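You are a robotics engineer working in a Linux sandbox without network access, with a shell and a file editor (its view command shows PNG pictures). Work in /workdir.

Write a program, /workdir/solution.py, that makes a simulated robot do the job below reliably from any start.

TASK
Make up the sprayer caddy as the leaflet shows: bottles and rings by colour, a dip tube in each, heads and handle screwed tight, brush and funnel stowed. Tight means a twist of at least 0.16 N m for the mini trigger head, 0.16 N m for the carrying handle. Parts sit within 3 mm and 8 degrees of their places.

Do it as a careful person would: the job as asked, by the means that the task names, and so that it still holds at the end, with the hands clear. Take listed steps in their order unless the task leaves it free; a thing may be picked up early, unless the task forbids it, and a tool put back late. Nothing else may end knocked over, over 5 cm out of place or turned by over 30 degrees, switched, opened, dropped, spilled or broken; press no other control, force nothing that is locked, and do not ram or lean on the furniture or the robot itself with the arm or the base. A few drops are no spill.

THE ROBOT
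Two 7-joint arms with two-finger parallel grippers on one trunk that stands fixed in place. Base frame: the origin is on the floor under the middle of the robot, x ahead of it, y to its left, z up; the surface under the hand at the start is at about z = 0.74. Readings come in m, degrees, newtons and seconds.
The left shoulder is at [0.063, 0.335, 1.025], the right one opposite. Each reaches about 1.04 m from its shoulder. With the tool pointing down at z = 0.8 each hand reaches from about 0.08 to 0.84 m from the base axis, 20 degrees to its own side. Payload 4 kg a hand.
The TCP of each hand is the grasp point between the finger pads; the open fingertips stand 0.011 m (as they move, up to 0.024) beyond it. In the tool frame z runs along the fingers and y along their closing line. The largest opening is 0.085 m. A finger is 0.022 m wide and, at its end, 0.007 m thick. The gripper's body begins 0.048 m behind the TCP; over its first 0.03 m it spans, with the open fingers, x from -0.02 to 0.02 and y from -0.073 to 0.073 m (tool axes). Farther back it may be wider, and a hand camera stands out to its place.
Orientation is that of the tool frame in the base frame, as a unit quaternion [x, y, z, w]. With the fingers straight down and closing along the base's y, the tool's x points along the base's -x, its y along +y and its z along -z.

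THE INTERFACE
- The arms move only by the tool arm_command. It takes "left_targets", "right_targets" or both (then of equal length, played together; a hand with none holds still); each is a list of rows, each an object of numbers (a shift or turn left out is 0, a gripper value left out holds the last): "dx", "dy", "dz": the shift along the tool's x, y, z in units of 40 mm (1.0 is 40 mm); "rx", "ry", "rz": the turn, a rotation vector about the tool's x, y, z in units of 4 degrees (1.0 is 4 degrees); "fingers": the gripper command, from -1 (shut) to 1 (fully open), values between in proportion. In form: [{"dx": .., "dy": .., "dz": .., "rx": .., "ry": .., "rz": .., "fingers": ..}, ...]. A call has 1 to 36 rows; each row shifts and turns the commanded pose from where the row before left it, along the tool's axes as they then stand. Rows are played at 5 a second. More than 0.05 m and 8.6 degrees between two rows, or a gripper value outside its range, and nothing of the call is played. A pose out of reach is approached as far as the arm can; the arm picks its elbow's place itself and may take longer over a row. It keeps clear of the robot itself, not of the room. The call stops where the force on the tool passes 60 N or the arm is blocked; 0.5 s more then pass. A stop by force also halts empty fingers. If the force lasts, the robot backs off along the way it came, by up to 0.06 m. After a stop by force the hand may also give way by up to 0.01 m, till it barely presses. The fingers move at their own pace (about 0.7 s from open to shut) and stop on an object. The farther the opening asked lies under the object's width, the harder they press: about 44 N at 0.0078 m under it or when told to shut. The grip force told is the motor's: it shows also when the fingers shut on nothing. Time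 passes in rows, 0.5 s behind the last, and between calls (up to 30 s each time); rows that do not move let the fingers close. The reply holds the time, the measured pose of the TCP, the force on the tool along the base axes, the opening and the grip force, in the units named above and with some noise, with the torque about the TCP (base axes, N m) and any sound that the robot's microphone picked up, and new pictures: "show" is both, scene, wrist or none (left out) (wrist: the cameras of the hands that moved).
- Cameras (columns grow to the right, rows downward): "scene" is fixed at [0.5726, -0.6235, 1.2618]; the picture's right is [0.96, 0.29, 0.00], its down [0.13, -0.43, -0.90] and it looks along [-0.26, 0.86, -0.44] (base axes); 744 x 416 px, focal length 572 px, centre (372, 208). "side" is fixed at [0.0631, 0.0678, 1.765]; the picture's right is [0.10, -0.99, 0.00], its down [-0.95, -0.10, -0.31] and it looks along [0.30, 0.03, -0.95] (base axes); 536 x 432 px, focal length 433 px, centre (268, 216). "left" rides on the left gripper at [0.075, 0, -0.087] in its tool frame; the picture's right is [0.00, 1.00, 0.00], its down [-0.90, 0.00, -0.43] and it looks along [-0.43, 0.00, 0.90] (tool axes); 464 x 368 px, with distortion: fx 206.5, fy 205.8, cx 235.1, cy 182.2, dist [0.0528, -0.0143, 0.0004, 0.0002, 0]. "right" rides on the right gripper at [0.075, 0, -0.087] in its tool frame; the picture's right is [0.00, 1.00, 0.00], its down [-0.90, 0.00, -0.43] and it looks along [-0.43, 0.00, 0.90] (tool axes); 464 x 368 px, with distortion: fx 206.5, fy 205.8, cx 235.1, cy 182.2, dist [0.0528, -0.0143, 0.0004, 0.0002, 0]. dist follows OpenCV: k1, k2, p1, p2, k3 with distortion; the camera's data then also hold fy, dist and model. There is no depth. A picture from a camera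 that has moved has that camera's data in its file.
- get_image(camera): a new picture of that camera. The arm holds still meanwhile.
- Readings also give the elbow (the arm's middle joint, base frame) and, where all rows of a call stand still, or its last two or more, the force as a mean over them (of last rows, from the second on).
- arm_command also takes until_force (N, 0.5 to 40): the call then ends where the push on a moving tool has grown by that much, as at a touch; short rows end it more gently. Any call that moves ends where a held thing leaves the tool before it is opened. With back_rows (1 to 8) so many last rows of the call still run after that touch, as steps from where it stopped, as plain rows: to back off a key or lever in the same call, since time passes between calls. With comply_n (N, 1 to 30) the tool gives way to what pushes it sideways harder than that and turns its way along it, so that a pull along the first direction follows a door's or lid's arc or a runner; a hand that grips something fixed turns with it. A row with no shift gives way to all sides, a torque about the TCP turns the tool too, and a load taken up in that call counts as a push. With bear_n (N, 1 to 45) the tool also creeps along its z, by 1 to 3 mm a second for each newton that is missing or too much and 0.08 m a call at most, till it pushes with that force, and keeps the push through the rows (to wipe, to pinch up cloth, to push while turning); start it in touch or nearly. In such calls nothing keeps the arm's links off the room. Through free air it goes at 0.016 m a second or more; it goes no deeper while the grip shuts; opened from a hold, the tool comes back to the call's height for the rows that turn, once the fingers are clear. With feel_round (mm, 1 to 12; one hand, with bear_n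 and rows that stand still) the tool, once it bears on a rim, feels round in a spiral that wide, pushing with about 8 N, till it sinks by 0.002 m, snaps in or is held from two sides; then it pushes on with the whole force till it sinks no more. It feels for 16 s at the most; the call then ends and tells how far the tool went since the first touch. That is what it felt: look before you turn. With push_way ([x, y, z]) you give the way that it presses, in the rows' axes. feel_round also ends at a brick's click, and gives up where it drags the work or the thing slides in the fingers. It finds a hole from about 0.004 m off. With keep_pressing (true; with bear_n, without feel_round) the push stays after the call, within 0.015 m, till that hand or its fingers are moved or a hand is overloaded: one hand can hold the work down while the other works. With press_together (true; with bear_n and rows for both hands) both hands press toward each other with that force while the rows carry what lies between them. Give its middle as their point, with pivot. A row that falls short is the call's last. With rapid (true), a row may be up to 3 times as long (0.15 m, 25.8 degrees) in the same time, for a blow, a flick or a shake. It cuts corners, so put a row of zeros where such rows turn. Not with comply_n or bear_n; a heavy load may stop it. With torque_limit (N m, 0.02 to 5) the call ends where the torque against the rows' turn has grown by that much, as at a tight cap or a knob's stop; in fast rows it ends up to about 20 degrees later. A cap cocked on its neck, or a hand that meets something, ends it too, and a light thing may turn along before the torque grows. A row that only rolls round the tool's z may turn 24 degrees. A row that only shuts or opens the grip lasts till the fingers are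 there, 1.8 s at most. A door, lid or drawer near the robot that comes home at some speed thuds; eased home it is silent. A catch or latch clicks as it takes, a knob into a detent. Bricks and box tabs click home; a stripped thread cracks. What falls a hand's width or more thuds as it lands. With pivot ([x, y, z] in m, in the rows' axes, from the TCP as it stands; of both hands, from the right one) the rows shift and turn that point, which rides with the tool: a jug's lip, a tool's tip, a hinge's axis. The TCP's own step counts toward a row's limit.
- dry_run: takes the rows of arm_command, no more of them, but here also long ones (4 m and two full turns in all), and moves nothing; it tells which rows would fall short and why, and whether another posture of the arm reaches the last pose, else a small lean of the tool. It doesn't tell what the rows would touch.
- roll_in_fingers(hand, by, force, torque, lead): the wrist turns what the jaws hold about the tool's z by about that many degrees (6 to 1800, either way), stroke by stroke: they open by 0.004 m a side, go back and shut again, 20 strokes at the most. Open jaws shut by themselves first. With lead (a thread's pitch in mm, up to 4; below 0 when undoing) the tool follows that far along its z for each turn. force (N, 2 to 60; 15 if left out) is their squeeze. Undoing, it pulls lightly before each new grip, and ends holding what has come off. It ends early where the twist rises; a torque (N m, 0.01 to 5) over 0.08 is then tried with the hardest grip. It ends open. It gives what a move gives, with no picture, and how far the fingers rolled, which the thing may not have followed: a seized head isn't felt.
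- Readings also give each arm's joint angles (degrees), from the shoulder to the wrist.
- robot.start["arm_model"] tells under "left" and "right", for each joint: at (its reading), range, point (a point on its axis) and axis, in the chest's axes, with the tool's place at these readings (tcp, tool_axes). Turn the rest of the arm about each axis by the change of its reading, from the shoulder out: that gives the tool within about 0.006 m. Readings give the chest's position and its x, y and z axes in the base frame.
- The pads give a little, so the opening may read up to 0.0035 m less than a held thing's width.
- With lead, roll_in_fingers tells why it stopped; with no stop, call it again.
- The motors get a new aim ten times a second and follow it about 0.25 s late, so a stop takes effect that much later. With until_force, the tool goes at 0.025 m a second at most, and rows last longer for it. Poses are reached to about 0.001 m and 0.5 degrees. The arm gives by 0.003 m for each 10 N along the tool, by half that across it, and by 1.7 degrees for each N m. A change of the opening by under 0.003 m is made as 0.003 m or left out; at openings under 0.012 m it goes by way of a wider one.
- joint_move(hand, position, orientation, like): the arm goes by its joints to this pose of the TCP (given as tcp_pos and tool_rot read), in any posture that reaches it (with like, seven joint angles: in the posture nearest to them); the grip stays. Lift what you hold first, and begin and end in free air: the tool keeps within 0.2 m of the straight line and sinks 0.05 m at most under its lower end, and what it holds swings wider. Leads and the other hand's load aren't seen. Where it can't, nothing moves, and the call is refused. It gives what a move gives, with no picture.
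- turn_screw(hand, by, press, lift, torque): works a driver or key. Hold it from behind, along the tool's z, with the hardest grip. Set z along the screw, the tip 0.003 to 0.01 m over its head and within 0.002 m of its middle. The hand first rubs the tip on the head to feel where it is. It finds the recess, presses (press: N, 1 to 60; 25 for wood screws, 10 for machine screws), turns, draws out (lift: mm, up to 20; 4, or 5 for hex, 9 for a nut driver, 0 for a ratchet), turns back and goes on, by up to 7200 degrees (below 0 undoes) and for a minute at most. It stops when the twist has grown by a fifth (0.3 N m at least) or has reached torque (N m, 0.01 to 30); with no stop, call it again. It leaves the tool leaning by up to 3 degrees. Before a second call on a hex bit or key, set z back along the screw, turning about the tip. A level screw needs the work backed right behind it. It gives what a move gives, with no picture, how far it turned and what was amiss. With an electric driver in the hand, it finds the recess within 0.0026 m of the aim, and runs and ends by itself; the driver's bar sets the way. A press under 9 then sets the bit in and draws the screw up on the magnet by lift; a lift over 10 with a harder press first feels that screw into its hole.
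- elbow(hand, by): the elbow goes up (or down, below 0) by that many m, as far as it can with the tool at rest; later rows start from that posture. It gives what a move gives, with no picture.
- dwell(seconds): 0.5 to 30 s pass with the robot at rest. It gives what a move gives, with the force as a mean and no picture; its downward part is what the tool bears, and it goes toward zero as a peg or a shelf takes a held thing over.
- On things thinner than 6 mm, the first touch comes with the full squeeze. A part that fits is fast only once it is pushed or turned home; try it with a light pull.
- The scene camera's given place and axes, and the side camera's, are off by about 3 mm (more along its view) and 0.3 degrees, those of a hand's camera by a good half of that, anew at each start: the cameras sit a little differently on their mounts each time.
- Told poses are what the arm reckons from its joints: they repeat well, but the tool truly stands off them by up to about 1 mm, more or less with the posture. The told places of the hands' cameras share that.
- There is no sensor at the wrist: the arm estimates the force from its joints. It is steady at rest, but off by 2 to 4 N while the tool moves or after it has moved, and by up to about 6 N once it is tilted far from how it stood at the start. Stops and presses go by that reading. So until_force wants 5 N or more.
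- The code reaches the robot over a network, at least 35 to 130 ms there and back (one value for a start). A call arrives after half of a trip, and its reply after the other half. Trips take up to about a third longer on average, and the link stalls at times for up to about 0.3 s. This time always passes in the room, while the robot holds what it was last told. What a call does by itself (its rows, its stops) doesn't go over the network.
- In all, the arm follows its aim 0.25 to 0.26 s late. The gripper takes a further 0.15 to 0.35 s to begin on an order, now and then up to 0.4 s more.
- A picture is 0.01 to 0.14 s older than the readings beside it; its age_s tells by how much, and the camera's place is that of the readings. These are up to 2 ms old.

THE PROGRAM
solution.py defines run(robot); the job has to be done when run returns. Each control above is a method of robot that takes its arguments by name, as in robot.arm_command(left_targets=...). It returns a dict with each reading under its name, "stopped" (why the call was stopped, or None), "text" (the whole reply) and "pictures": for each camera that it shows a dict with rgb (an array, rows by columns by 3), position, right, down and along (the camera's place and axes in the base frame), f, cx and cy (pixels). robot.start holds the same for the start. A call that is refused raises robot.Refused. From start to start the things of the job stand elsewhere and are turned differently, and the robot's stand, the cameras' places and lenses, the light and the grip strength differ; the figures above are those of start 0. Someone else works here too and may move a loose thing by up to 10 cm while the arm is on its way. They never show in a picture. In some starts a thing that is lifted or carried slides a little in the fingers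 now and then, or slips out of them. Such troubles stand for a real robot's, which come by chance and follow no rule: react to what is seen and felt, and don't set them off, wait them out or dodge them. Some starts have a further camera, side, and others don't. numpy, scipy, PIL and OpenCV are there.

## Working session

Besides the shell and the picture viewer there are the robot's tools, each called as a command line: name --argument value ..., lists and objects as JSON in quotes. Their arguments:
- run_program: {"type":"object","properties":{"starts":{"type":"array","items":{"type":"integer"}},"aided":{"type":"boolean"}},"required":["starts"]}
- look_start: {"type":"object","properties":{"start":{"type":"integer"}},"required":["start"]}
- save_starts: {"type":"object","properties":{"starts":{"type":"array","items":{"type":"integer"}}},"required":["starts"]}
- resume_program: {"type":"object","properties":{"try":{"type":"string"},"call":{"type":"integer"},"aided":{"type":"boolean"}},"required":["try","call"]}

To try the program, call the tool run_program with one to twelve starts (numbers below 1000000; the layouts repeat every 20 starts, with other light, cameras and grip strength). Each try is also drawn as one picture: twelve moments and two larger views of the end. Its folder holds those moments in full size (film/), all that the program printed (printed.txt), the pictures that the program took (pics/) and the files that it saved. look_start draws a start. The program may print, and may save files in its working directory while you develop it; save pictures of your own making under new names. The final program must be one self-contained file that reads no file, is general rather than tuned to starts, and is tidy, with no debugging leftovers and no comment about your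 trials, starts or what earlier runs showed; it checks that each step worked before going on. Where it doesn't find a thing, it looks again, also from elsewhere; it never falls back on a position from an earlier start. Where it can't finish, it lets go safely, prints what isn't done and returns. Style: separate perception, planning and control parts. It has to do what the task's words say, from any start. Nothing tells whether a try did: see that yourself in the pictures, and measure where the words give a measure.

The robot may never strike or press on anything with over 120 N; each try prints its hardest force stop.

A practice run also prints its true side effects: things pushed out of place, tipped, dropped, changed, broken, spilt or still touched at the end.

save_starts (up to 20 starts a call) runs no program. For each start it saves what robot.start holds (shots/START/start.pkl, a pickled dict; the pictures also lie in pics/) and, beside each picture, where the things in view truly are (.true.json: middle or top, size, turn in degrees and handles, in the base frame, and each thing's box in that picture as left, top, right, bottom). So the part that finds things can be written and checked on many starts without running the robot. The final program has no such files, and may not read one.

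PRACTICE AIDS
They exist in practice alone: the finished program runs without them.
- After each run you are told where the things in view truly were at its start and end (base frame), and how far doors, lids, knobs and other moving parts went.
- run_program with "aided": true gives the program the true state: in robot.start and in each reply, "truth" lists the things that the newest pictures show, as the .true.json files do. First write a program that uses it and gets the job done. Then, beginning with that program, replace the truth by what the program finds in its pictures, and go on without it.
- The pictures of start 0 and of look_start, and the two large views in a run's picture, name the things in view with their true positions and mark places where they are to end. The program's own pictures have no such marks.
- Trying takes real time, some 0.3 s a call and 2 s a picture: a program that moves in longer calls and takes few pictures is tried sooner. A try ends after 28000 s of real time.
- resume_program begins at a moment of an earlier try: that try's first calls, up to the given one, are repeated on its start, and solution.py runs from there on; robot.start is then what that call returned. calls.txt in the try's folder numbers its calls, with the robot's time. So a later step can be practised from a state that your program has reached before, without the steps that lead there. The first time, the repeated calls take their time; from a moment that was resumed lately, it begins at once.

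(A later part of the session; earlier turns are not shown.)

```bash
cd /workdir; cat src/c1_vision.py
```

```text
# ======================================================================================
# Perception: pictures
# ======================================================================================

TABLE = 0.74


def ramp(values, start, end):
    return np.clip((values - start) / (end - start), 0, 1)


def sample(image, pixels):
    """Bilinear values of an image at (..., 2) pixel positions."""
    flat = pixels.reshape(-1, 2).astype(np.float32)
    padded = np.vstack([flat, np.zeros((-len(flat) % 256, 2), np.float32)]).reshape(-1, 256, 2)
    values = cv2.remap(image, padded, None, cv2.INTER_LINEAR, borderMode=cv2.BORDER_REPLICATE)
    return values.reshape(-1, *image.shape[2:])[:len(flat)].reshape(pixels.shape[:-1] + image.shape[2:])


class View:
    """A picture with its camera's pose and the state of both hands when it was taken."""

    # Tones with a hue: middle and half width of the hue in degrees, and the saturation from which they count.
    HUES = dict(red=(2, 10, 0.35), orange=(21, 9, 0.70), wood=(29, 10, 0.33), yellow=(49, 9, 0.40),
                green=(126, 28, 0.20), teal=(178, 20, 0.30), blue=(221, 18, 0.30))

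    def __init__(self, picture, mount_error, hand, tools, openings, table_colour=None):
        self.rgb = picture["rgb"]
        self.size = np.array(self.rgb.shape[1::-1])
        axes = orthonormal(np.array([picture["right"], picture["down"], picture["along"]]).T)
        self.pose = pose(picture["position"], axes) @ mount_error
        self.focal = np.array([picture["f"], picture.get("fy", picture["f"])])
        self.middle = np.array([picture["cx"], picture["cy"]]) - 0.5
        self.distortion = np.array(picture.get("dist", np.zeros(5)), float)
        self.hand, self.tools, self.openings = hand, dict(tools), dict(openings)
        self.table_colour = self._measure_table(table_colour)
        self._tones = {}

    @property
    def eye(self):
        return self.pose[:3, 3]

    def project(self, points):
        """Pixel positions and depths of points given in the base frame."""
        local = (points - self.eye) @ self.pose[:3, :3]
        depth = local[..., 2]
        xy = local[..., :2] / np.maximum(depth, 0.01)[..., None]
        r2 = np.minimum(np.sum(xy * xy, axis=-1, keepdims=True), 2.5)
        k1, k2, p1, p2 = self.distortion[:4]
        xy = xy * (1 + r2 * (k1 + k2 * r2) + 2 * (xy @ [[p2], [p1]])) + r2 * [p2, p1]
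        return xy * self.focal + self.middle, depth

    def covers(self, pixels, depth, border=2):
        return (depth > 0.02) & np.all((pixels > border) & (pixels < self.size - 1 - border), axis=-1)

    def placed(self, thing):
        """The thing's pose in the base frame at the time of the picture."""
        return self.tools[thing.hand] @ thing.pose if thing.hand else thing.pose

    def shift(self, thing, moved):
        """How far the picture of a thing moves with it, in pixels."""
        A, B = self.placed(thing), self.placed(moved)
        if not KINDS[thing.kind].turns:
            B = pose(B[:3, 3], swing(A[:3, 2], B[:3, 2]) @ A[:3, :3])
        before, after = (self.project(carry(T, thing.shape.probes))[0] for T in (A, B))
        return np.sqrt(np.mean(np.sum((after - before) ** 2, axis=1)))

    @cached_property
    def grippers(self):
        return [Thing("gripper", hand_shape(round(self.openings[hand], 3), hand != self.hand), np.eye(4), hand=hand)
                for hand in self.tools]

    def hidden(self, points, things, slack=0.35 * MM):
        """Which points lie behind one of the things."""
        hidden = np.zeros(len(points), bool)
        for thing in things:
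            back = invert(self.placed(thing))
            eye, local = carry(back, self.eye), carry(back, points)
            rays = local - eye
            share = np.clip(rays @ (thing.shape.centre - eye) / np.sum(rays * rays, axis=1), 0, 1)
            near = np.linalg.norm(eye + share[:, None] * rays - thing.shape.centre, axis=1) < thing.shape.radius
            near &= ~hidden
            if near.any():
                hidden[near] = thing.shape.hides(eye, local[near], slack)
        return hidden

    def silhouette(self, things, tones=None, grow=2):
        """The pixels that the things cover; with tones, only their solids of these tones."""
        mask = np.zeros(self.rgb.shape[:2], np.uint8)
        for thing in things:
            for solid in thing.shape.faces:
                if tones is None or solid.tone in tones:
                    pixels, depth = self.project(carry(self.placed(thing), solid.corners))
                    if depth.min() > 0.012:
                        cv2.fillConvexPoly(mask, cv2.convexHull(np.round(pixels).astype(np.int32)), 1)
        return cv2.dilate(mask, np.ones((2 * grow + 1,) * 2, np.uint8)) > 0

    @cached_property
    def masked(self):
        return self.silhouette(self.grippers, grow=3)

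    def _measure_table(self, before):
        """The colour of the bare table, which is the white balance of this picture."""
        points = box(np.arange(0.3, 0.72, 0.006), np.arange(-0.25, 0.47, 0.006), [TABLE])
        pixels, depth = self.project(points)
        pixels = pixels[self.covers(pixels, depth)].astype(int)
        pixels = pixels[~self.masked[pixels[:, 1], pixels[:, 0]]]
        colours = np.log(self.rgb[pixels[:, 1], pixels[:, 0]] + 4.0)
        colours = colours[np.ptp(colours, axis=1) < 0.5]
        if len(colours) < 300:
            return before if before is not None else np.median(self.rgb, axis=(0, 1))
        colour = np.median(colours, axis=0) if before is None else np.log(before + 4.0)
        for _ in range(3):
            offsets = colours - colour
            alike = offsets[(np.ptp(offsets, axis=1) < 0.09) & (np.abs(offsets.mean(axis=1)) < 0.45)]
            if len(alike) > 150:
                colour = colour + np.median(alike, axis=0)
        return np.exp(colour) - 4.0

    def _hue_saturation_value(self):
        return cv2.split(cv2.cvtColor((self.rgb / self.table_colour).astype(np.float32), cv2.COLOR_RGB2HSV))

    def _table_level(self, saturation, value):
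        """The brightness of the table round each pixel, shadows and all."""
        small = value[2::4, 2::4]
        plain = (saturation[2::4, 2::4] < 0.12) & (small > 0.7) & (small < 1.55) & ~self.masked[2::4, 2::4]
        level = np.full_like(small, 2.0)
        for _ in range(4):
            weight = (plain & (small < 1.18 * level)).astype(np.float32)
            total, count = (cv2.GaussianBlur(layer, (0, 0), 6) for layer in (small * weight, weight))
            level = (total + 0.02) / (count + 0.02)
        return cv2.resize(level, tuple(self.size))

    def tone(self, name):
        """How well each pixel fits a tone, from 0 to 255."""
        if name not in self._tones:
            hue, saturation, value = self._hue_saturation_value()
            if name in self.HUES:
                middle, width, least = self.HUES[name]
                fit = (ramp(np.abs(wrap(hue - middle)), width + 4, width - 3)
                       * ramp(saturation, least - 0.1, least + 0.08) * ramp(value, 0.12, 0.25))
                if name == "wood":
                    fit *= ramp(saturation, 0.9, 0.78)
                fit = cv2.morphologyEx(fit.astype(np.float32), cv2.MORPH_CLOSE, np.ones((3, 3), np.uint8))
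            elif name == "milky":
                fit = (0.55 * self.tone("pale") + 0.45 * self.tone("white")) / 255
            elif name == "pale":
                fit = ramp(value, 0.5, 0.8) * ramp(saturation, 0.35, 0.2)
            elif name == "print":
                paper = cv2.morphologyEx(cv2.blur(value, (3, 3)), cv2.MORPH_CLOSE, np.ones((61, 61), np.uint8))
                fit = ramp(cv2.blur(value, (5, 5)) / np.maximum(paper, 0.8), 0.85, 0.65)
            elif name == "white":
                fit = ramp(value / self._table_level(saturation, value), 1.03, 1.25) * ramp(saturation, 0.3, 0.18)
            else:
                fit = ramp(value, *((0.55, 0.38) if name == "black" else (0.7, 0.3))) * ramp(saturation * value, 0.2, 0.12)
            self._tones[name] = (255 * fit).astype(np.uint8)
        return self._tones[name]


# ======================================================================================
# Perception: fitting the edges of models to pictures
# ======================================================================================

def visible_edges(view, thing, others, step=2.5):
    """Points along the thing's visible edges: place, pixel, outward normal in the picture, depth and tone."""
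    T = view.placed(thing)
    edges, owners, sharp = thing.shape.edges
    to_eye = unit(carry(invert(T), view.eye) - edges[:, 0])
    facing = np.einsum("nkj,nj->nk", edges[:, 2:], to_eye)
    outline = facing[:, 0] * facing[:, 1] < 0
    keep = outline | (sharp & (facing.min(axis=1) > 0.1))
    edges, owners, outline, facing = edges[keep], owners[keep], outline[keep], facing[keep]
    starts, ends = carry(T, edges[:, 0]), carry(T, edges[:, 1])
    lengths = np.linalg.norm(view.project(ends)[0] - view.project(starts)[0], axis=1).clip(0, 400)
    limits = np.r_[0, np.cumsum(lengths)]
    step = max(step, limits[-1] / 600)
    marks = np.arange(step / 2, limits[-1], step)
    index = np.searchsorted(limits, marks) - 1
    along = (ends - starts)[index]
    points = starts[index] + along * ((marks - limits[index]) / lengths[index])[:, None]
    pixels, depth = view.project(points)
    normals = unit(view.project(points + 0.2 * MM * unit(along))[0] - pixels) @ [[0, 1], [-1, 0]]
    outward = np.sum(edges[:, 2:] * np.abs(facing[:, ::-1, None]), axis=1)[index] @ T[:3, :3].T
    normals *= np.sign(np.sum((view.project(points + 0.2 * MM * unit(outward))[0] - pixels) * normals, axis=1) + 1e-9)[:, None]
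    keep = view.covers(pixels, depth, 4)
    keep[keep] = ~view.hidden(points[keep], [thing])
    keep[keep] = ~view.hidden(points[keep], [other for other in others if other is not thing])
    if thing.kind != "fingers":
        keep[keep] = ~view.hidden(points[keep], view.grippers, slack=-1 * MM)
    else:
        local = carry(invert(T), points)
        keep &= (local[:, 2] > thing.shape.low[2] + 0.1 * MM) | (local[:, 0] > thing.shape.high[0] - 0.1 * MM)
    if not thing.hand:
        keep &= points[:, 2] > TABLE - 3 * MM
    shaded = ("white", "milky") if thing.hand else ()
    tones = np.array([None if face.tone in shaded else face.tone for face in thing.shape.faces], object)[owners]
    is_mark = owners >= len(thing.shape.solids)
    tones[~outline & ~is_mark] = None
    return points[keep], pixels[keep], normals[keep], depth[keep], tones[index][keep]


def edge_candidates(view, pixels, normals, tones, reach):
    """Offsets along the normals, in pixels, where the picture has an edge, and how much each one counts."""
    offsets = np.arange(-reach - 1.5, reach + 1.6, 0.5)
    line = pixels[:, None] + offsets[:, None] * normals[:, None]
    beside = (normals @ [[0, 1], [-1, 0]])[:, None]
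    image = view.rgb.astype(np.float32)
    profile = sum(sample(image, line + k * beside) for k in (-1, 0, 1)) / 3
    contrast = np.linalg.norm(profile[:, 3:] - profile[:, :-3], axis=2)
    before, peak, after = contrast[:, :-2], contrast[:, 1:-1], contrast[:, 2:]
    places = (offsets[:-3] + 0.75)[1:-1] + 0.25 * np.clip((after - before) / np.maximum(2 * peak - before - after, 1e-6), -1, 1)
    relative = peak / (profile.mean(axis=2)[:, 2:-3] + 40)
    weights = np.where((peak > before) & (peak >= after), ramp(relative, 0.025, 0.16), 0)
    neighbours = cv2.dilate(peak.astype(np.float32), np.ones((1, 11), np.uint8))
    weights *= ramp(peak / np.maximum(neighbours, 1e-6), 0.15, 0.6)
    best = np.argsort(-weights, axis=1)[:, :5]
    places, weights = np.take_along_axis(places, best, 1), np.take_along_axis(weights, best, 1)
    drop = np.zeros_like(weights)
    for tone in set(tones) - {None}:
        rows = tones == tone
        spots = pixels[rows, None] + places[rows, :, None] * normals[rows, None]
        inside, outside = (sample(view.tone(tone), spots + k * normals[rows, None]) / 255 for k in (-1.7, 1.7))
        drop[rows] = inside - outside
    return places, weights * np.interp(drop, [-0.5, 0, 0.5], [0.15, 0.45, 1.0])


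@dataclass(eq=False)
class Unknown:
    """A thing whose pose is sought, with the spread (mm and degrees, along its frame's parent axes) it may have."""
    thing: Thing
    shift: tuple
    tilt: tuple
    pivot: np.ndarray = None
    support: float = 0.0      # share of its visible edges that the pictures bear out
    seen: int = 0             # number of visible edge points


def nudge(T, change, pivot):
    R = Rotation.from_rotvec(change[3:]).as_matrix()
    return pose(pivot + R @ (T[:3, 3] - pivot) + change[:3], R @ T[:3, :3])


def fit_edges(unknowns, views, others=(), blurs=(3.0, 2.0, 1.3, 0.9, 0.7)):
    """Moves the unknowns' things so that their edges meet the pictures' edges, from coarse to fine."""
    things = [unknown.thing for unknown in unknowns]
    others = things + [other for other in others if other not in things]
    spreads = [np.r_[np.broadcast_to(u.shift, 3) * MM, np.radians(np.broadcast_to(u.tilt, 3))] for u in unknowns]
    prior = np.concatenate(spreads) ** -2.0
    moved = np.zeros(len(prior))
    pivots = [u.thing.centre if u.pivot is None else np.array(u.pivot, float) for u in unknowns]
    for blur in blurs:
        blocks = []
        for (k, unknown), view in itertools.product(enumerate(unknowns), views):
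            thing = unknown.thing
            points, pixels, normals, depth, tones = visible_edges(view, thing, others)
            if not len(points):
                continue
            rays = (pixels - view.middle) / view.focal
            pull = np.c_[normals, -np.sum(normals * rays, axis=1)] @ view.pose[:3, :3].T * (view.focal[0] / depth)[:, None]
            parent = view.tools[thing.hand] if thing.hand else np.eye(4)
            J = np.zeros((len(points), len(prior)))
            J[:, 6 * k:6 * k + 3] = pull @ parent[:3, :3]
            J[:, 6 * k + 3:6 * k + 6] = np.cross(points - carry(parent, pivots[k]), pull) @ parent[:3, :3]
            blocks.append((unknown, J, *edge_candidates(view, pixels, normals, tones, np.ceil(2.5 * blur))))
        if not blocks:
            break
        J, places, weights = (np.vstack([block[i] for block in blocks]) for i in (1, 2, 3))
        change = np.zeros(len(prior))
        for _ in range(6):
            odds = weights * np.exp(-0.5 * ((places - (J @ change)[:, None]) / blur) ** 2)
            total = odds.sum(axis=1)
            target = np.sum(odds * places, axis=1) / np.maximum(total, 1e-9)
            weighted = J.T * total / (total + 0.12) / (0.5 + 0.6 * blur) ** 2
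            change = np.linalg.solve(weighted @ J + np.diag(prior), weighted @ target - prior * moved)
        moved += change
        for k, thing in enumerate(things):
            thing.pose = nudge(thing.pose, change[6 * k:6 * k + 6], pivots[k])
            pivots[k] = pivots[k] + change[6 * k:6 * k + 3]
    for unknown in unknowns:
        met = [ramp(weights, 0.03, 0.3) * np.exp(-0.5 * ((places - (J @ change)[:, None]) / 0.8) ** 2)
               for owner, J, places, weights in blocks if owner is unknown]
        unknown.seen = sum(len(rows) for rows in met)
        unknown.support = sum(rows.max(axis=1).sum() for rows in met) / max(unknown.seen, 1)
```

```bash
cd /workdir; grep -H "SLID" runs/02[569]*/log.txt | sed -e 's/runs\///; s/\/log.txt:/ /; s/ c[0-9]* u[0-9]*//; s/ m-\?[0-9.]* / /; s/  */ /g' | awk '{px=$(NF-1); sub("px","",px); if (px+0>2.4) print}' | cut -c1-170 | sort -k4,5 | head -90
```

```text
029_start22 244s load blue bottle s0.74 d[-0.3 -0.1 1.9] r[-0.2 -2.1 0.2] [19.4 -0.1 72.6] v34 SLID px2.9 ov43
029_start27 1830s load brush s0.80 d[-0.7 -1. -0.8] r[1.2 1.3 0.1] [ -3. 0.7 103.3] v167 SLID px3.4 ov186
025_start3 1495s load funnel s0.64 d[1.7 1.7 1.3] r[0.8 1.5 0.1] [ 1.7 -18. 81.7] truth-est [-0.7 -1.8 0.4] tilt 64 v131 SLID px4.1 ov150
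029_start29 1839s load funnel s0.71 d[0.5 2.9 1. ] r[-0.7 0.8 -0.1] [ 0.5 -16.8 81.4] v167 SLID px3.6 ov179
026_start17 120s load green bottle s0.74 d[-1.6 0.3 4.9] r[-0.1 -1.4 -0.3] [-0.4 0.3 75.2] truth-est [ 0.7 -0.4 0.1] tilt 2 v17 SLID px6.6 ov23
026_start18 114s load green bottle s0.74 d[-0.6 -0.4 5.6] r[0.2 0.8 0.1] [-0. -0.4 76. ] truth-est [-0. -0.7 0.4] tilt 0 v17 SLID px5.2 ov23
025_start7 1917s load handle s0.47 d[ 3.6 -1.5 9.6] r[ 0.1 -1.6 -0.5] [72.8 -1.5 1.6] v181 SLID px10.6 ov183
026_start11 1469s load handle s0.65 d[-3.1 1.4 3.8] r[-0.1 -0.1 0.2] [97.4 1.4 22.7] v135 SLID px6.4 ov157
025_start9 1704s load handle s0.67 d[8.9 1. 1.6] r[-0.8 2.8 -0.2] [ 8.9 1. 157.1] v231 SLID px6.0 ov173
025_start9 1884s load handle s0.67 d[-1.1 1.2 -3.6] r[-0.1 0.1 0.2] [ -0.9 1.2 151.9] v244 SLID px2.7 ov187
026_start16 1395s load handle s0.68 d[-1.6 -1.4 -3.2] r[ 0.4 2.8 -0.1] [ 68.5 -1.4 -11. ] v141 SLID px3.5 ov155
025_start4 1356s load handle s0.69 d[ 0.7 0.1 -3. ] r[ 0. 5.8 -0.1] [101.6 0.1 16. ] v126 SLID px8.4 ov143
025_start5 1514s load handle s0.69 d[10.5 -0.2 -0.2] r[-0.2 3.3 0.1] [ 10.5 -0.2 155.3] v150 SLID px5.8 ov163
025_start7 1973s load handle s0.72 d[-3.5 1. 0.5] r[-0.2 -1.2 0.2] [ -3.5 1. 155.9] v186 SLID px3.1 ov187
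025_start5 1393s load handle s0.73 d[-35.7 -0.9 -4.3] r[ -0. -15.3 0.9] [-35.7 -0.9 151.1] v136 SLID px18.2 ov152
025_start9 1801s load handle s0.73 d[-6.5 -2.5 1.4] r[ 1.3 -2.6 0.2] [ 2.4 -1.5 158.5] v235 SLID px4.3 ov180
026_start12 1433s load handle s0.73 d[-1.6 -2.1 6.6] r[ 1. 0. -0.7] [ -2.2 -2.1 159.8] v134 SLID px2.9 ov152
029_start29 1580s load handle s0.73 d[ 2.5 0. -0.6] r[-0.1 -0.6 0.1] [72. 0. -8.9] v147 SLID px3.4 ov164
026_start18 1427s load handle s0.76 d[1.6 1.3 0.7] r[ 0.3 -1.2 -1.1] [-72.3 1.3 44. ] v137 SLID px5.9 ov158
025_start1 1256s load handle s0.85 d[0.6 0.5 8.5] r[-0.4 3.8 -0. ] [-100.4 0.5 26.6] v132 SLID px6.0 ov145
025_start3 670s load head s0.47 d[-3.6 1.3 4. ] r[-0.5 -2.3 -0.6] [-0.8 1.3 21.3] v87 SLID px3.1 ov105
026_start16 1077s load head s0.58 d[-4.4 -1.3 2.4] r[-1. -4.9 -0.6] [-4.4 -1.3 55.8] truth-est [-1.2 0.7 -0.4] tilt 29 v121 SLID px3.1 ov133
029_start28 815s load head s0.63 d[ 8.1 -0.2 -6.6] r[ 0.2 7.5 -0.3] [ 8.1 -0.2 46.8] v103 SLID px3.2 ov118
026_start14 899s load head s0.64 d[-0.8 1.1 0.8] r[ 0.7 -5.2 0.2] [ 4. 0. 52.8] v110 SLID px3.4 ov132
026_start10 938s load head s0.66 d[ 3.3 0.7 -2.1] r[-0.3 -0.1 -0.3] [ 3.3 0.7 51.2] v118 SLID px2.9 ov130
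029_start25 1155s load head s0.66 d[-0.5 1.2 1.1] r[ 1.6 -3.3 -0.1] [ 1. -21.7 19.9] v119 SLID px2.5 ov137
026_start14 820s load head s0.67 d[ 2.2 -1.4 0.4] r[-0.4 2. -0.4] [ 2.3 -1.4 54. ] v104 SLID px3.3 ov125
029_start25 846s load head s0.67 d[-1.2 1.6 -2. ] r[-0. -0.8 0. ] [-1.2 1.6 51.4] v102 SLID px2.6 ov119
029_start27 1353s load head s0.68 d[-6.6 -0.1 1.2] r[-0.2 -7.7 -0.1] [-1.9 -1.4 54.2] v133 SLID px3.4 ov150
029_start25 1242s load head s0.69 d[-2.8 1.5 3.4] r[-0. -0.5 0.2] [-2.8 1.5 56.8] v127 SLID px2.8 ov144
026_start10 1134s load head s0.70 d[ 3.8 -1.1 -1.8] r[-1.6 7.7 -0.3] [ 3.8 -1.1 51.6] v133 SLID px2.6 ov145
029_start27 1226s load head s0.70 d[ 4.5 -1.4 -0.1] r[0.5 7.6 0.1] [ 4.7 -1.4 53. ] v126 SLID px3.8 ov143
026_start16 1104s load head s0.72 d[2.1 1.2 2.7] r[0.7 4. 0.3] [-2.3 -0.1 58.5] truth-est [-0.6 1.1 0.4] tilt 12 v125 SLID px3.9 ov139
025_start9 1062s load head s0.73 d[-2.2 -1.6 2.8] r[ 0.7 -4.3 0.2] [-2.2 -1.6 56.2] v196 SLID px2.6 ov138
026_start11 912s load head s0.73 d[-1. 0.7 1.5] r[-0. -6. -0.1] [ 1.4 0.2 52.1] v107 SLID px3.1 ov126
026_start14 1514s load head s0.74 d[ 0.7 -0.2 -1.8] r[ 0.4 8.6 -0.3] [ 0.9 -0.2 51.1] v149 SLID px3.0 ov173
026_start18 1292s load head s0.74 d[ 3.4 -0. 2.6] r[ 0.1 4.6 -0.1] [ 3.4 -0. 56. ] v133 SLID px4.9 ov152
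029_start25 673s load head s0.74 d[-0.8 1.6 0.4] r[-0.6 -2.7 -0.2] [-0.8 1.6 53.8] v93 SLID px2.5 ov110
026_start18 687s load head s0.75 d[-3.4 -0.4 -0.3] r[ 0. -1.2 -0.1] [-3.4 -0.4 53.1] v96 SLID px2.5 ov115
029_start26 637s load head s0.75 d[-2.6 -0.7 -0.3] r[-0.1 -1.5 0.1] [-2.6 -0.7 53.1] v92 SLID px2.7 ov109
026_start14 1320s load head s0.76 d[ 6.1 1.6 -3.5] r[-1.1 9.6 0.4] [ 6.1 1.6 49.9] truth-est [ 0.2 -2. -0.1] tilt 29 v138 SLID px3.6 ov161
026_start18 1065s load head s0.79 d[ 6.7 0.3 -1.6] r[-0.1 11.2 0.2] [ 6.7 0.3 51.8] v118 SLID px3.4 ov137
026_start14 1601s load head s0.81 d[12.2 0.2 -8.9] r[ 0. 29.1 -0.2] [12.8 0.2 45.6] v156 SLID px9.3 ov180
029_start27 382s load red ring s0.89 d[-0.6 0.2 -2.9] r[ -0.4 -21.3 -0.2] [-0.5 0.2 22.4] v55 SLID px3.6 ov68
029_start29 399s load red ring s0.83 d[-3. -0.2 -2.4] r[ 0.4 -25. -0.1] [ 1.3 -0.2 23.9] v55 SLID px5.0 ov68
025_start9 906s load tube s0.76 d[ 0.6 -0. 2.9] r[-0.5 0.4 0.1] [ 23.3 -0. 115. ] truth-est [ 0.5 -0. 0.6] tilt 0 v174 SLID px2.5 ov113
```

```bash
cd /workdir; grep -H "PRINT" runs/029*/log.txt | grep -v start23 | sed -e 's/runs\/029_//; s/\/log.txt:/ /' | cut -c1-120; cat src/e2_grasps.py
```

```text
start20 914s c529 u68 PRINT Not where it was: head.
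start20 925s c536 u70 PRINT Not where it was: head.
start20 937s c543 u71 PRINT Not where it was: head.
start20 1239s c703 u80 PRINT Not where it was: handle.
start20 1535s c858 u91 PRINT The caddy is made up.
start21 756s c462 u59 PRINT Not where it was: head.
start21 1232s c709 u80 PRINT Trouble: no free route for the left hand.
start21 1246s c712 u88 PRINT Trouble: no free route for the left hand.
start21 1257s c715 u95 PRINT Trouble: no free route for the left hand.
start21 1586s c884 u106 PRINT The caddy is made up.
start22 1030s c623 u66 PRINT Trouble: the head slipped out of the left hand.
start22 1507s c889 u88 PRINT The caddy is made up.
start24 1389s c819 u83 PRINT Trouble: the left hand did not get hold of the funnel.
start24 1509s c901 u91 PRINT The caddy is made up.
start25 1653s c927 u94 PRINT The caddy is made up.
start26 1201s c712 u79 PRINT Trouble: the left hand lost its grip.
start26 1219s c734 u81 PRINT Trouble: the head at the blue pocket does not sit as it should.
start26 1230s c746 u84 PRINT Trouble: no way to take and fit the head at the blue pocket.
start26 1235s c748 u86 PRINT Trouble: no way to take and fit the head at the blue pocket.
start26 1238s c750 u87 PRINT Trouble: no way to take and fit the head at the blue pocket.
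start26 1242s c752 u89 PRINT Trouble: no way to take and fit the head at the blue pocket.
start26 1245s c754 u91 PRINT Trouble: no way to take and fit the head at the blue pocket.
start26 1249s c756 u92 PRINT Trouble: no way to take and fit the head at the blue pocket.
start26 1555s c930 u103 PRINT Not done: head at the blue pocket.
start27 374s c243 u41 PRINT Trouble: the ring at the red pocket does not go in.
start27 382s c252 u42 PRINT Trouble: the red ring has tipped in the fingers.
start27 1282s c767 u75 PRINT Trouble: the head at the blue pocket does not go in.
start27 1345s c819 u76 PRINT Trouble: the head at the blue pocket does not go in.
start27 1818s c1086 u94 PRINT Trouble: the brush does not go in.
start27 1847s c1107 u96 PRINT The caddy is made up.
start28 871s c550 u66 PRINT Trouble: the head at the yellow pocket does not go in.
start28 933s c608 u68 PRINT Trouble: the head at the yellow pocket does not go in.
start28 1651s c994 u90 PRINT The caddy is made up.
start29 391s c254 u45 PRINT Trouble: the ring at the red pocket does not go in.
start29 399s c263 u46 PRINT Trouble: the red ring has tipped in the fingers.
start29 967s c620 u68 PRINT Trouble: the head at the yellow pocket does not go in.
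start29 1028s c672 u69 PRINT Trouble: the head at the yellow pocket does not go in.
start29 1762s c1058 u88 PRINT Trouble: the right hand did not get hold of the funnel.
start29 1924s c1159 u100 PRINT The caddy is made up.
# ======================================================================================
# Planning: grasps
# ======================================================================================

@dataclass(eq=False)
class Grasp:
    tool: np.ndarray    # the tool's pose in the part's frame
    width: float
    cost: float
    final: bool         # whether the part can be fitted with it


def pinches(width, edge, tilts, sides=(0,), end=1, overlap=6.0, offset=0.0, cost=0.0, final=False):
    """Grasps across a part's z axis, given in millimetres.

    The fingers come from the top (end 1) or the bottom (end -1), lean by the tilt, and reach as far as the edge.
    Coming from the side, they pass the axis by the overlap. The offset moves them along their closing line.
    """
    grasps = []
    for tilt, side, flip in itertools.product(tilts, sides, (1, -1)):
        radial, closing = turn(Z, side).T[:2]
        sin, cos = np.sin(np.radians(tilt)), np.cos(np.radians(tilt))
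        approach, across = sin * radial - end * cos * Z, cos * radial + end * sin * Z
        corner = np.interp(tilt, [0, 15, 45, 70, 90], [-11, -5, 0, overlap / 2, overlap]) * radial + edge * Z
        tcp = (corner + 11 * across + offset * closing) * MM - fingertip(width * MM) * approach
        axes = np.array([np.cross(flip * closing, approach), flip * closing, approach]).T
        grasps.append(Grasp(pose(tcp, axes), width * MM, cost + (tilt / 100 if final else 0), final))
    return grasps


def clamps(width, middle, closing, overlap=4.0, cost=0.0):
    """Grasps from both sides (y) of a part, closing along its x or z through a point, given in millimetres."""
    grasps = []
    for side, lean, flip in itertools.product((1, -1), (0, 20, -20, 40, -40), (1, -1)):
        approach = turn(closing, lean) @ (side * Y)
        tcp = (np.array(middle) + overlap * approach) * MM - fingertip(width * MM) * approach
        axes = np.array([np.cross(flip * closing, approach), flip * closing, approach]).T
        grasps.append(Grasp(pose(tcp, axes), width * MM, cost + abs(lean) / 200, False))
    return grasps


def shows_end(shape, grasp):
    """How much the hand's own camera sees of the end of the part that goes in first."""
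    end = shape.corners[shape.corners[:, 2] < shape.low[2] + 4 * MM]
    in_tool = carry(invert(grasp.tool), end)
    in_camera = carry(invert(CAMERA), in_tool)
    seen = np.abs(in_camera[:, 1]) < 0.8 * in_camera[:, 2]
    seen &= ~hand_shape(round(grasp.width, 3), False).hides(CAMERA[:3, 3], in_tool)
    return (seen & ~shape.hides(carry(grasp.tool, CAMERA[:3, 3]), end)).mean()


@lru_cache(maxsize=None)
def grasps_of(kind):
    around = range(0, 360, 30)
    if kind == "bottle":
        grasps = (pinches(42, 48, (0, 15, 30, 45), final=True)
                  + pinches(19.4, 84, (0, 15, 30), sides=(0, 30, 60), cost=0.6, final=True)
                  + pinches(42, 8, (70, 90), overlap=10, cost=0.2) + pinches(42, 30, (70, 90), overlap=10, end=-1, cost=0.2))
    elif kind == "ring":
        grasps = pinches(32, 1.8, (0, 10, 20, 30, 45), final=True)
    elif kind == "tube":
        grasps = (pinches(12, 87.5, (0, 12, 24, 36), final=True) + pinches(12, 87.5, (60, 90), overlap=4, cost=0.3)
                  + pinches(13, 82, (60, 90), end=-1, overlap=4, cost=0.3) + pinches(4.2, 25, (90,), overlap=2, cost=0.5))
    elif kind == "brush":
        grasps = (pinches(14.7, 80, (0, 15, 30, 45, 60), final=True) + pinches(14.7, 88, (30, 45, 60), cost=0.3, final=True)
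                  + pinches(11.8, 10, (70, 90), overlap=4, cost=0.2) + pinches(11.8, 45, (45, 70), end=-1, overlap=4, cost=0.2))
    elif kind == "funnel":
        grasps = (pinches(44, 55, (0, 20, 40, 60), final=True) + pinches(4.6, 56, (0,), offset=19.7, cost=0.3, final=True)
                  + pinches(44, 55, (90,), overlap=8, cost=0.2) + pinches(8.6, 26, (45, 70, 90), end=-1, overlap=4, cost=0.3)
                  + pinches(44, 68, (45, 70), end=-1, cost=0.4))
    elif kind == "handle":
        grasps = pinches(16.2, 131, (0,), final=True) + pinches(16.2, 131, (25, 45), sides=(0, 180), cost=0.3)
        for edge in (40, 65, 90):
            grasps += pinches(14, edge, (50, 70, 90), around, cost=abs(edge - 65) / 200)
            grasps += pinches(14, edge + 22, (50, 70), around, end=-1, cost=abs(edge - 65) / 200)
    else:
        grasps = (pinches(18.4, 29, (0,), final=True)
                  + pinches(18.4, 29, (25, 45, 70, 90), sides=(0, 180), overlap=10, cost=0.4)
                  + pinches(27, 8, (45, 70, 90), range(0, 360, 15), end=-1, overlap=7, cost=0.25)
                  + pinches(27, 14, (0, 25, 45, 70, 90), range(0, 360, 15), end=-1, overlap=7)
                  + pinches(27, 11, (70, 90), range(0, 360, 15), end=-1, overlap=3, cost=0.35)
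                  + pinches(27, 1, (45, 70), around, overlap=7, cost=0.3)
                  + clamps(45.8, (2, 0, 22.9), Z, cost=0.3) + clamps(49.5, (9.8, 0, 38), X, cost=0.5))
    shape = shape_of(kind, "red")
    part = [Thing(kind, shape, np.eye(4))]
    grasps = [grasp for grasp in grasps if grasp.width < 5 * MM and kind == "funnel"
              or separation(whole_hand(grasp.width + 0.008), grasp.tool, part) > 1 * MM]
    shown = {grasp: shows_end(shape, grasp) for grasp in grasps if grasp.final}
    for grasp, share in shown.items():
        grasp.cost += 0.7 * ramp(share / max(shown.values()), 0.65, 0.1)
    return grasps
```

```bash
cd /workdir; cat src/e3_plan.py
```

```text
# ======================================================================================
# Planning: bringing a part from where it is to where it belongs
# ======================================================================================

BACK_OFF = 0.045        # how far from a grasp the open hand stands before it goes in
HOVER = 0.006           # how far over its slot's mouth a part is lined up
TIGHTENING = dict(left=1, right=-1)     # the way the last joint goes while it tightens a thread
MEETING_POINTS = np.array([[0.46, 0.03, 1.01], [0.52, 0.0, 1.03], [0.44, -0.04, 1.04]])


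@dataclass(eq=False)
class Stop:
    """A hand at a resting part, to take it or to leave it there."""
    hand: str
    grasp: Grasp
    place: np.ndarray           # the part's pose
    cost: float
    opening: float = None       # of the hand while it comes or goes empty
    rise: float = None          # the part moves straight up or down by this much
    way: np.ndarray = None      # and above that, by this vector from or to the open
    in_slot: bool = False

    @property
    def tool(self):
        return self.place @ self.grasp.tool

    @property
    def backed_off(self):
        return advanced(self.tool, -BACK_OFF)

    @property
    def lifted(self):
        return shifted(self.tool, self.rise * Z)

    @property
    def clear(self):
        return shifted(self.lifted, self.way)


@dataclass(eq=False)
class Meeting:
    """One hand passing a part to the other."""
    taker: str
    grasp: Grasp                # the taker's
    place: np.ndarray           # the part's pose
    cost: float


@dataclass
class Plan:
    """How a whole way to the slot begins: the grip, and where the part goes from there."""
    cost: float = np.inf
    start: Stop = None
    step: object = None         # a Stop or a Meeting


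def cheapest(options, default=None):
    return min(options, key=lambda option: option.cost, default=default)


def are_near(tools, T):
    """For each tool pose, whether it is much the same as the given one."""
    alike = np.einsum("nij,ij->n", tools[:, :3, :3], T[:3, :3]) > 1 + 2 * np.cos(np.radians(25))
    return alike & (np.linalg.norm(tools[:, :3, 3] - T[:3, 3], axis=1) < 0.025)


@lru_cache(maxsize=4096)
def side_by_side(kind, held, grasp):
    """The ways in which a second hand can take its grasp while the first has the part, with their costs."""
    found = []
    giver, taker = (whole_hand(g.width + 0.014) for g in (held, grasp))
    for spin in spins(KINDS[kind].turns, 12):
        tool = spin @ grasp.tool
        room = FAR if angle_between(tool[:3, 2], held.tool[:3, 2]) > 60 else 0
        for giver_back, taker_back in ((0, 0), (0, 0.02), (0.02, 0), (0, BACK_OFF), (BACK_OFF, 0)):
            other = Thing("gripper", giver, advanced(held.tool, -giver_back))
            room = separation(taker, advanced(tool, -taker_back), [other], room)
        if room > 4 * MM:
            found.append((0.5 * ramp(room, 0.012, 0.004), Grasp(tool, grasp.width, grasp.cost, grasp.final)))
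    return sorted(found, key=lambda entry: entry[0])


class Planner:
    """Chooses hands and grasps for one part: straight to its slot, by a handover, or by setting it down on the way."""

    HANDOVER_COST, SET_DOWN_COST = 1.2, 1.8

    def __init__(self, arms, things, bench, joints, part, least_room=1.5 * MM, misses=()):
        self.arms, self.bench, self.joints, self.part, self.least_room = arms, bench, joints, part, least_room
        self.misses = misses        # tool poses at which a step has failed
        self.things = [thing for thing in things if thing is not part and not thing.hand]
        self.nodes = list(itertools.product(HANDS, grasps_of(part.kind)))
        self.spaces = {hand: Space(arms[hand], self.things, bench, arms[OTHER[hand]].trunk) for hand in HANDS}
        self.meetings = {}

    def complete(self, stop, rise, ways):
        """Checks the stop for room and works out how the hand comes and goes; False if there is too little."""
        space, grasp, tool = self.spaces[stop.hand], stop.grasp, stop.tool
        rooms = []
        for play in (0.007, 0.004):
            shape = whole_hand(grasp.width + 2 * play)
            room = space.room(shape, tool)
            if room > self.least_room:
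                room = min([room] + [space.room(shape, advanced(tool, -BACK_OFF * k / 3)) for k in (1, 2, 3)])
            rooms.append((min(room, 3 * MM) + play / 4, room, grasp.width + 2 * play))
            if room > 3 * MM:
                break
        _, room, stop.opening = max(rooms)
        if room < self.least_room:
            return False
        stop.rise = rise
        room = min([room] + [space.room(whole_hand(grasp.width), T) for T in line(tool, stop.lifted, 0.015)])
        load = self.part.at(invert(grasp.tool))
        for stop.way in ways if room > self.least_room else ():
            way_room = min(min(space.room(whole_hand(grasp.width), T), separation(load.shape, T @ load.pose, self.things))
                           for T in line(stop.lifted, stop.clear, 0.01))
            if way_room > self.least_room and space.arm.solve(stop.clear)[1][0] > 1:
                stop.cost += 0.6 * ramp(min(room, way_room), 5 * MM, 0) + 0.15 * (stop.opening < grasp.width + 0.01)
                return True
        return False

    def stops(self, nodes, places, rise, ways=(0.02 * Z,), preference=None):
        """For each (hand, grasp) that can work at one of the places, its best stop."""
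        found = {}
        for hand in HANDS:
            arm, space = self.arms[hand], self.spaces[hand]
            options = [Stop(hand, grasp, place, grasp.cost) for owner, grasp in nodes if owner == hand for place in places]
            options = [stop for stop in options if stop.tool[2, 2] < 0.1
                       and space.bounds(whole_hand(stop.grasp.width + 0.008), stop.tool) > self.least_room]
            if not options:
                continue
            tools = np.array([[stop.tool, stop.backed_off, shifted(stop.tool, (rise + 0.02) * Z)] for stop in options])
            q, margins = arm.solve(tools)
            elbow_room = space.elbow_room(q).reshape(-1, 3).min(axis=1)
            q, margins = q.reshape(-1, 3, 7), margins.reshape(-1, 3).min(axis=1)
            good = (margins > 1) & (elbow_room > 0.012) & (np.ptp(q, axis=1).max(axis=1) < 60)
            costs = 0.4 * ramp(margins, 14, 0) + 0.2 * (1 + tools[:, 0, 2, 2]) + 0.3 * ramp(elbow_room, 0.035, 0.012)
            costs += 0.4 * ramp(np.abs(tools[:, 0, 1, 3] - arm.shoulder[1]), 0.45, 0.7)
            costs += preference(options, q[:, 0]) if preference else np.abs(q[:, 0, 6] - self.joints[hand][6]) / 1200
            costs += 0.3 * sum(are_near(tools[:, 0], miss) for miss in self.misses) ** 2
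            for k in np.flatnonzero(good)[np.argsort(costs[good])]:
                stop, node = options[k], (hand, options[k].grasp)
                stop.cost += costs[k]
                rivals = found.get(node, [])
                if len(rivals) < 3 and all(stop.cost < rival.cost - 0.1 for rival in rivals) and self.complete(stop, rise, ways):
                    found[node] = rivals + [stop]
        return {node: cheapest(stops) for node, stops in found.items()}

    def picks(self, nodes, place):
        """The stops at which the part can be taken from a place and lifted free of what it rests in."""
        heights = np.arange(0.012, 0.13, 0.004)
        free = (h for h in heights if separation(self.part.shape, shifted(place, h * Z), self.things) > 4 * MM)
        return self.stops(nodes, place @ spins(KINDS[self.part.kind].turns), next(free, heights[-1]) + 4 * MM)

    def fittings(self, slot, seat, nodes):
        """The stops at which the part can go into its slot."""
        ways = [0.02 * Z]
        if slot.fit.slide:
            ways = [0.07 * Z, 0.07 * seat[:3, 1] * np.sign(slot.spot[1]) + 0.01 * Z]
        elif slot.kind == "handle":
            sides = sorted((sign * axis for axis in seat[:3, :2].T for sign in (1, -1)), key=lambda side: side @ [1, 0.5, 0])
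            ways = [0.1 * Z] + [0.12 * side + 0.01 * Z for side in sides[:2]]

        def room_to_tighten(options, q):
            """The last joint should have far to go, and a nozzle or the handle's bar should end up clear of the holes."""
            costs = np.abs(q[:, 6] + 130 * TIGHTENING[options[0].hand]) / 1000
            ends = np.array([heading(seat[:3, :2].T @ stop.place[:3, 0]) for stop in options]) - slot.fit.winding
            if slot.kind == "handle":
                return costs + 0.8 * ramp(np.abs(wrap(ends - 5, 180)), 10, 70)
            hole = np.array(BRUSH_HOLE if slot.spot[1] > 0 else FUNNEL_HOLE) * MM
            return costs + 0.4 * ramp(np.abs(wrap(ends - 25 - heading(hole - slot.spot))), 100, 50)

        ends = self.stops([node for node in nodes if node[1].final],
                          shifted(seat, slot.fit.slide * Z) @ spins(4 if slot.kind == "bottle" else 0),
                          slot.fit.depth - slot.fit.slide + HOVER, ways, room_to_tighten if slot.fit.thread else None)
        for stop in ends.values():
            stop.in_slot = True
        return ends

    def meeting(self, giver, held, grasp):
        """Where in the air the other hand can take the part over with the grasp; None if nowhere."""
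        taker, best = OTHER[giver], None
        for tightness, turned_grasp in side_by_side(self.part.kind, held, grasp)[:4]:
            grasps = {giver: held, taker: turned_grasp}
            across = unit(grasps["right"].tool[:3, 2] - grasps["left"].tool[:3, 2])
            middle = (held.tool[:3, 3] + turned_grasp.tool[:3, 3]) / 2
            turns = [turn(Z, yaw) @ turn(X, lean) @ turn(Y, roll) @ swing(across, Y)
                     for yaw in (0, -25, 25) for lean in (0, -20, 20) for roll in range(0, 360, 20)]
            places = np.array([pose(point - R @ middle, R) for R in turns for point in MEETING_POINTS
                               if max(R[2] @ g.tool[:3, 2] for g in grasps.values()) < 0.1]).reshape(-1, 4, 4)
            if not len(places):
                continue
            costs, postures = np.full(len(places), tightness), {}
            for hand, g in grasps.items():
                postures[hand], margins = self.arms[hand].solve(places @ g.tool)
                costs += 0.3 * ramp(margins, 30, 8) + 0.15 * (1 + (places @ g.tool)[:, 2, 2]) + 99 * (margins < 8)
                costs += np.abs(postures[hand][:, 6] - self.joints[hand][6]) / 2000
            for k in np.argsort(costs)[:12]:
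                if costs[k] < (best.cost if best else 9) and self.can_meet(places[k], grasps, {h: postures[h][k] for h in HANDS}):
                    best = Meeting(taker, turned_grasp, places[k], costs[k])
                    break
        return best

    def can_meet(self, place, grasps, postures):
        for hand, other in OTHER.items():
            arm, tool = self.arms[hand], place @ grasps[hand].tool
            space = Space(arm, self.things, self.bench, self.arms[other].balls(postures[other])[0])
            tools = [tool, advanced(tool, -BACK_OFF - 0.02)]
            q, margins = arm.solve(tools)
            if (margins.min() < 4 or space.elbow_room(q).min() < FAR
                    or min(space.room(whole_hand(grasps[hand].width + 0.014), T) for T in tools) < FAR):
                return False
        return separation(self.part.shape, place, self.things) >= FAR

    def connect(self, starts, ends):
        """The cheapest way from a start to an end, both given by (hand, grasp), with one handover at most."""
        best = cheapest((Plan(starts[node].cost + ends[node].cost, starts[node], ends[node])
                         for node in starts if node in ends), Plan())
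        pairs = [(start.cost + end.cost + self.HANDOVER_COST, start, end)
                 for start, end in itertools.product(starts.values(), ends.values()) if start.hand != end.hand]
        for cost, start, end in sorted(pairs, key=lambda pair: pair[0])[:80]:
            if cost < best.cost - 0.3:
                key = start.hand, start.grasp, end.grasp
                if key not in self.meetings:
                    self.meetings[key] = self.meeting(*key)
                if self.meetings[key] and cost + self.meetings[key].cost < best.cost:
                    best = Plan(cost + self.meetings[key].cost, start, self.meetings[key])
        return best

    def from_rest(self, place, ends):
        """The picks at a place, and the best plan that begins with one of them."""
        starts = self.picks(list(ends), place)
        if cheapest((Plan(starts[node].cost + ends[node].cost) for node in starts), Plan()).cost > self.HANDOVER_COST + 0.3:
            starts |= self.picks([node for node in self.nodes if node not in ends], place)
        return starts, self.connect(starts, ends)

    def free_spots(self, count):
        """Points on the table with much room round them, the roomiest first."""
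        edge, wall = self.bench.bears_from, self.bench.wall
        spots = box(np.arange(edge + 0.07, 0.66, 0.015), np.arange(-0.1, wall - 0.08, 0.015), [TABLE])
        room = np.minimum(0.1, np.minimum(wall - 0.04 - spots[:, 1], spots[:, 0] - edge - 0.02))
        for thing, height in itertools.product(self.things, (0.01, 0.1)):
            room = np.minimum(room, thing.shape.distance(carry(invert(thing.pose), spots + height * Z)))
        room -= 0.05 * np.linalg.norm(spots[:, :2] - [0.45, 0.15], axis=1)
        chosen = []
        for spot in spots[np.argsort(-room)]:
            if len(chosen) < count and all(np.linalg.norm(spot - other) > 0.07 for other in chosen):
                chosen.append(spot)
        return chosen

    def set_downs(self, nodes, spots=3, sector=360):
        """Stops at which the part can be left on the table, grouped by spot, way of resting and sector of its heading."""
        kind, shape = KINDS[self.part.kind], self.part.shape
        for spot, up, first in itertools.product(self.free_spots(spots), kind.ups[:kind.steady], range(0, 360, sector)):
            places = []
            for yaw, spin in itertools.product(range(first, first + sector, 30), spins(1 if up[2] > 0.99 else kind.turns, 2)):
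                R = turn(Z, yaw) @ swing(up, Z) @ spin[:3, :3]
                places.append(pose(spot - [*(R @ shape.centre)[:2], (shape.corners @ R[2]).min()], R))
            places = [place for place in places if separation(shape, place, self.things) > 0.015
                      and carry(place, shape.corners)[:, 0].min() > self.bench.bears_from + 0.02]
            yield self.stops(nodes, places, 0.015)

    def detour(self, starts, ends):
        """The cheapest plan that sets the part down and takes it up anew."""
        def by_way_of(stops, rival):
            first = cheapest((Plan(starts[node].cost + stop.cost + self.SET_DOWN_COST, starts[node], stop)
                              for node, stop in stops.items()), Plan())
            if first.cost >= rival.cost - 0.6:
                return rival
            first.cost += self.from_rest(first.step.place, ends)[1].cost
            return cheapest([rival, first])

        best = Plan()
        nodes = sorted(starts, key=lambda node: starts[node].cost)[:12]
        for stops in self.set_downs(nodes):
            best = by_way_of(stops, best)
        for stops in self.set_downs(nodes, 6, 60):
            if best.start:
                break
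            best = by_way_of(stops, best)
        return best

    def plan(self, slot, seat, held=None, detours=True):
        """The plan for a resting part, or for one that is held with a grasp."""
        if held:
            node = self.part.hand, held
            starts = {node: Stop(*node, None, 0.0)}
            best = self.connect(starts, self.fittings(slot, seat, [node]))
            if best.cost < held.cost + self.HANDOVER_COST:
                return best
            ends = self.fittings(slot, seat, self.nodes)
            best = cheapest([best, self.connect(starts, ends)])
        else:
            ends = self.fittings(slot, seat, self.nodes)
            starts, best = self.from_rest(self.part.pose, ends)
        if detours and ends and best.cost > self.HANDOVER_COST + self.SET_DOWN_COST + 0.5:
            best = cheapest([best, self.detour(starts, ends)])
        return best
```

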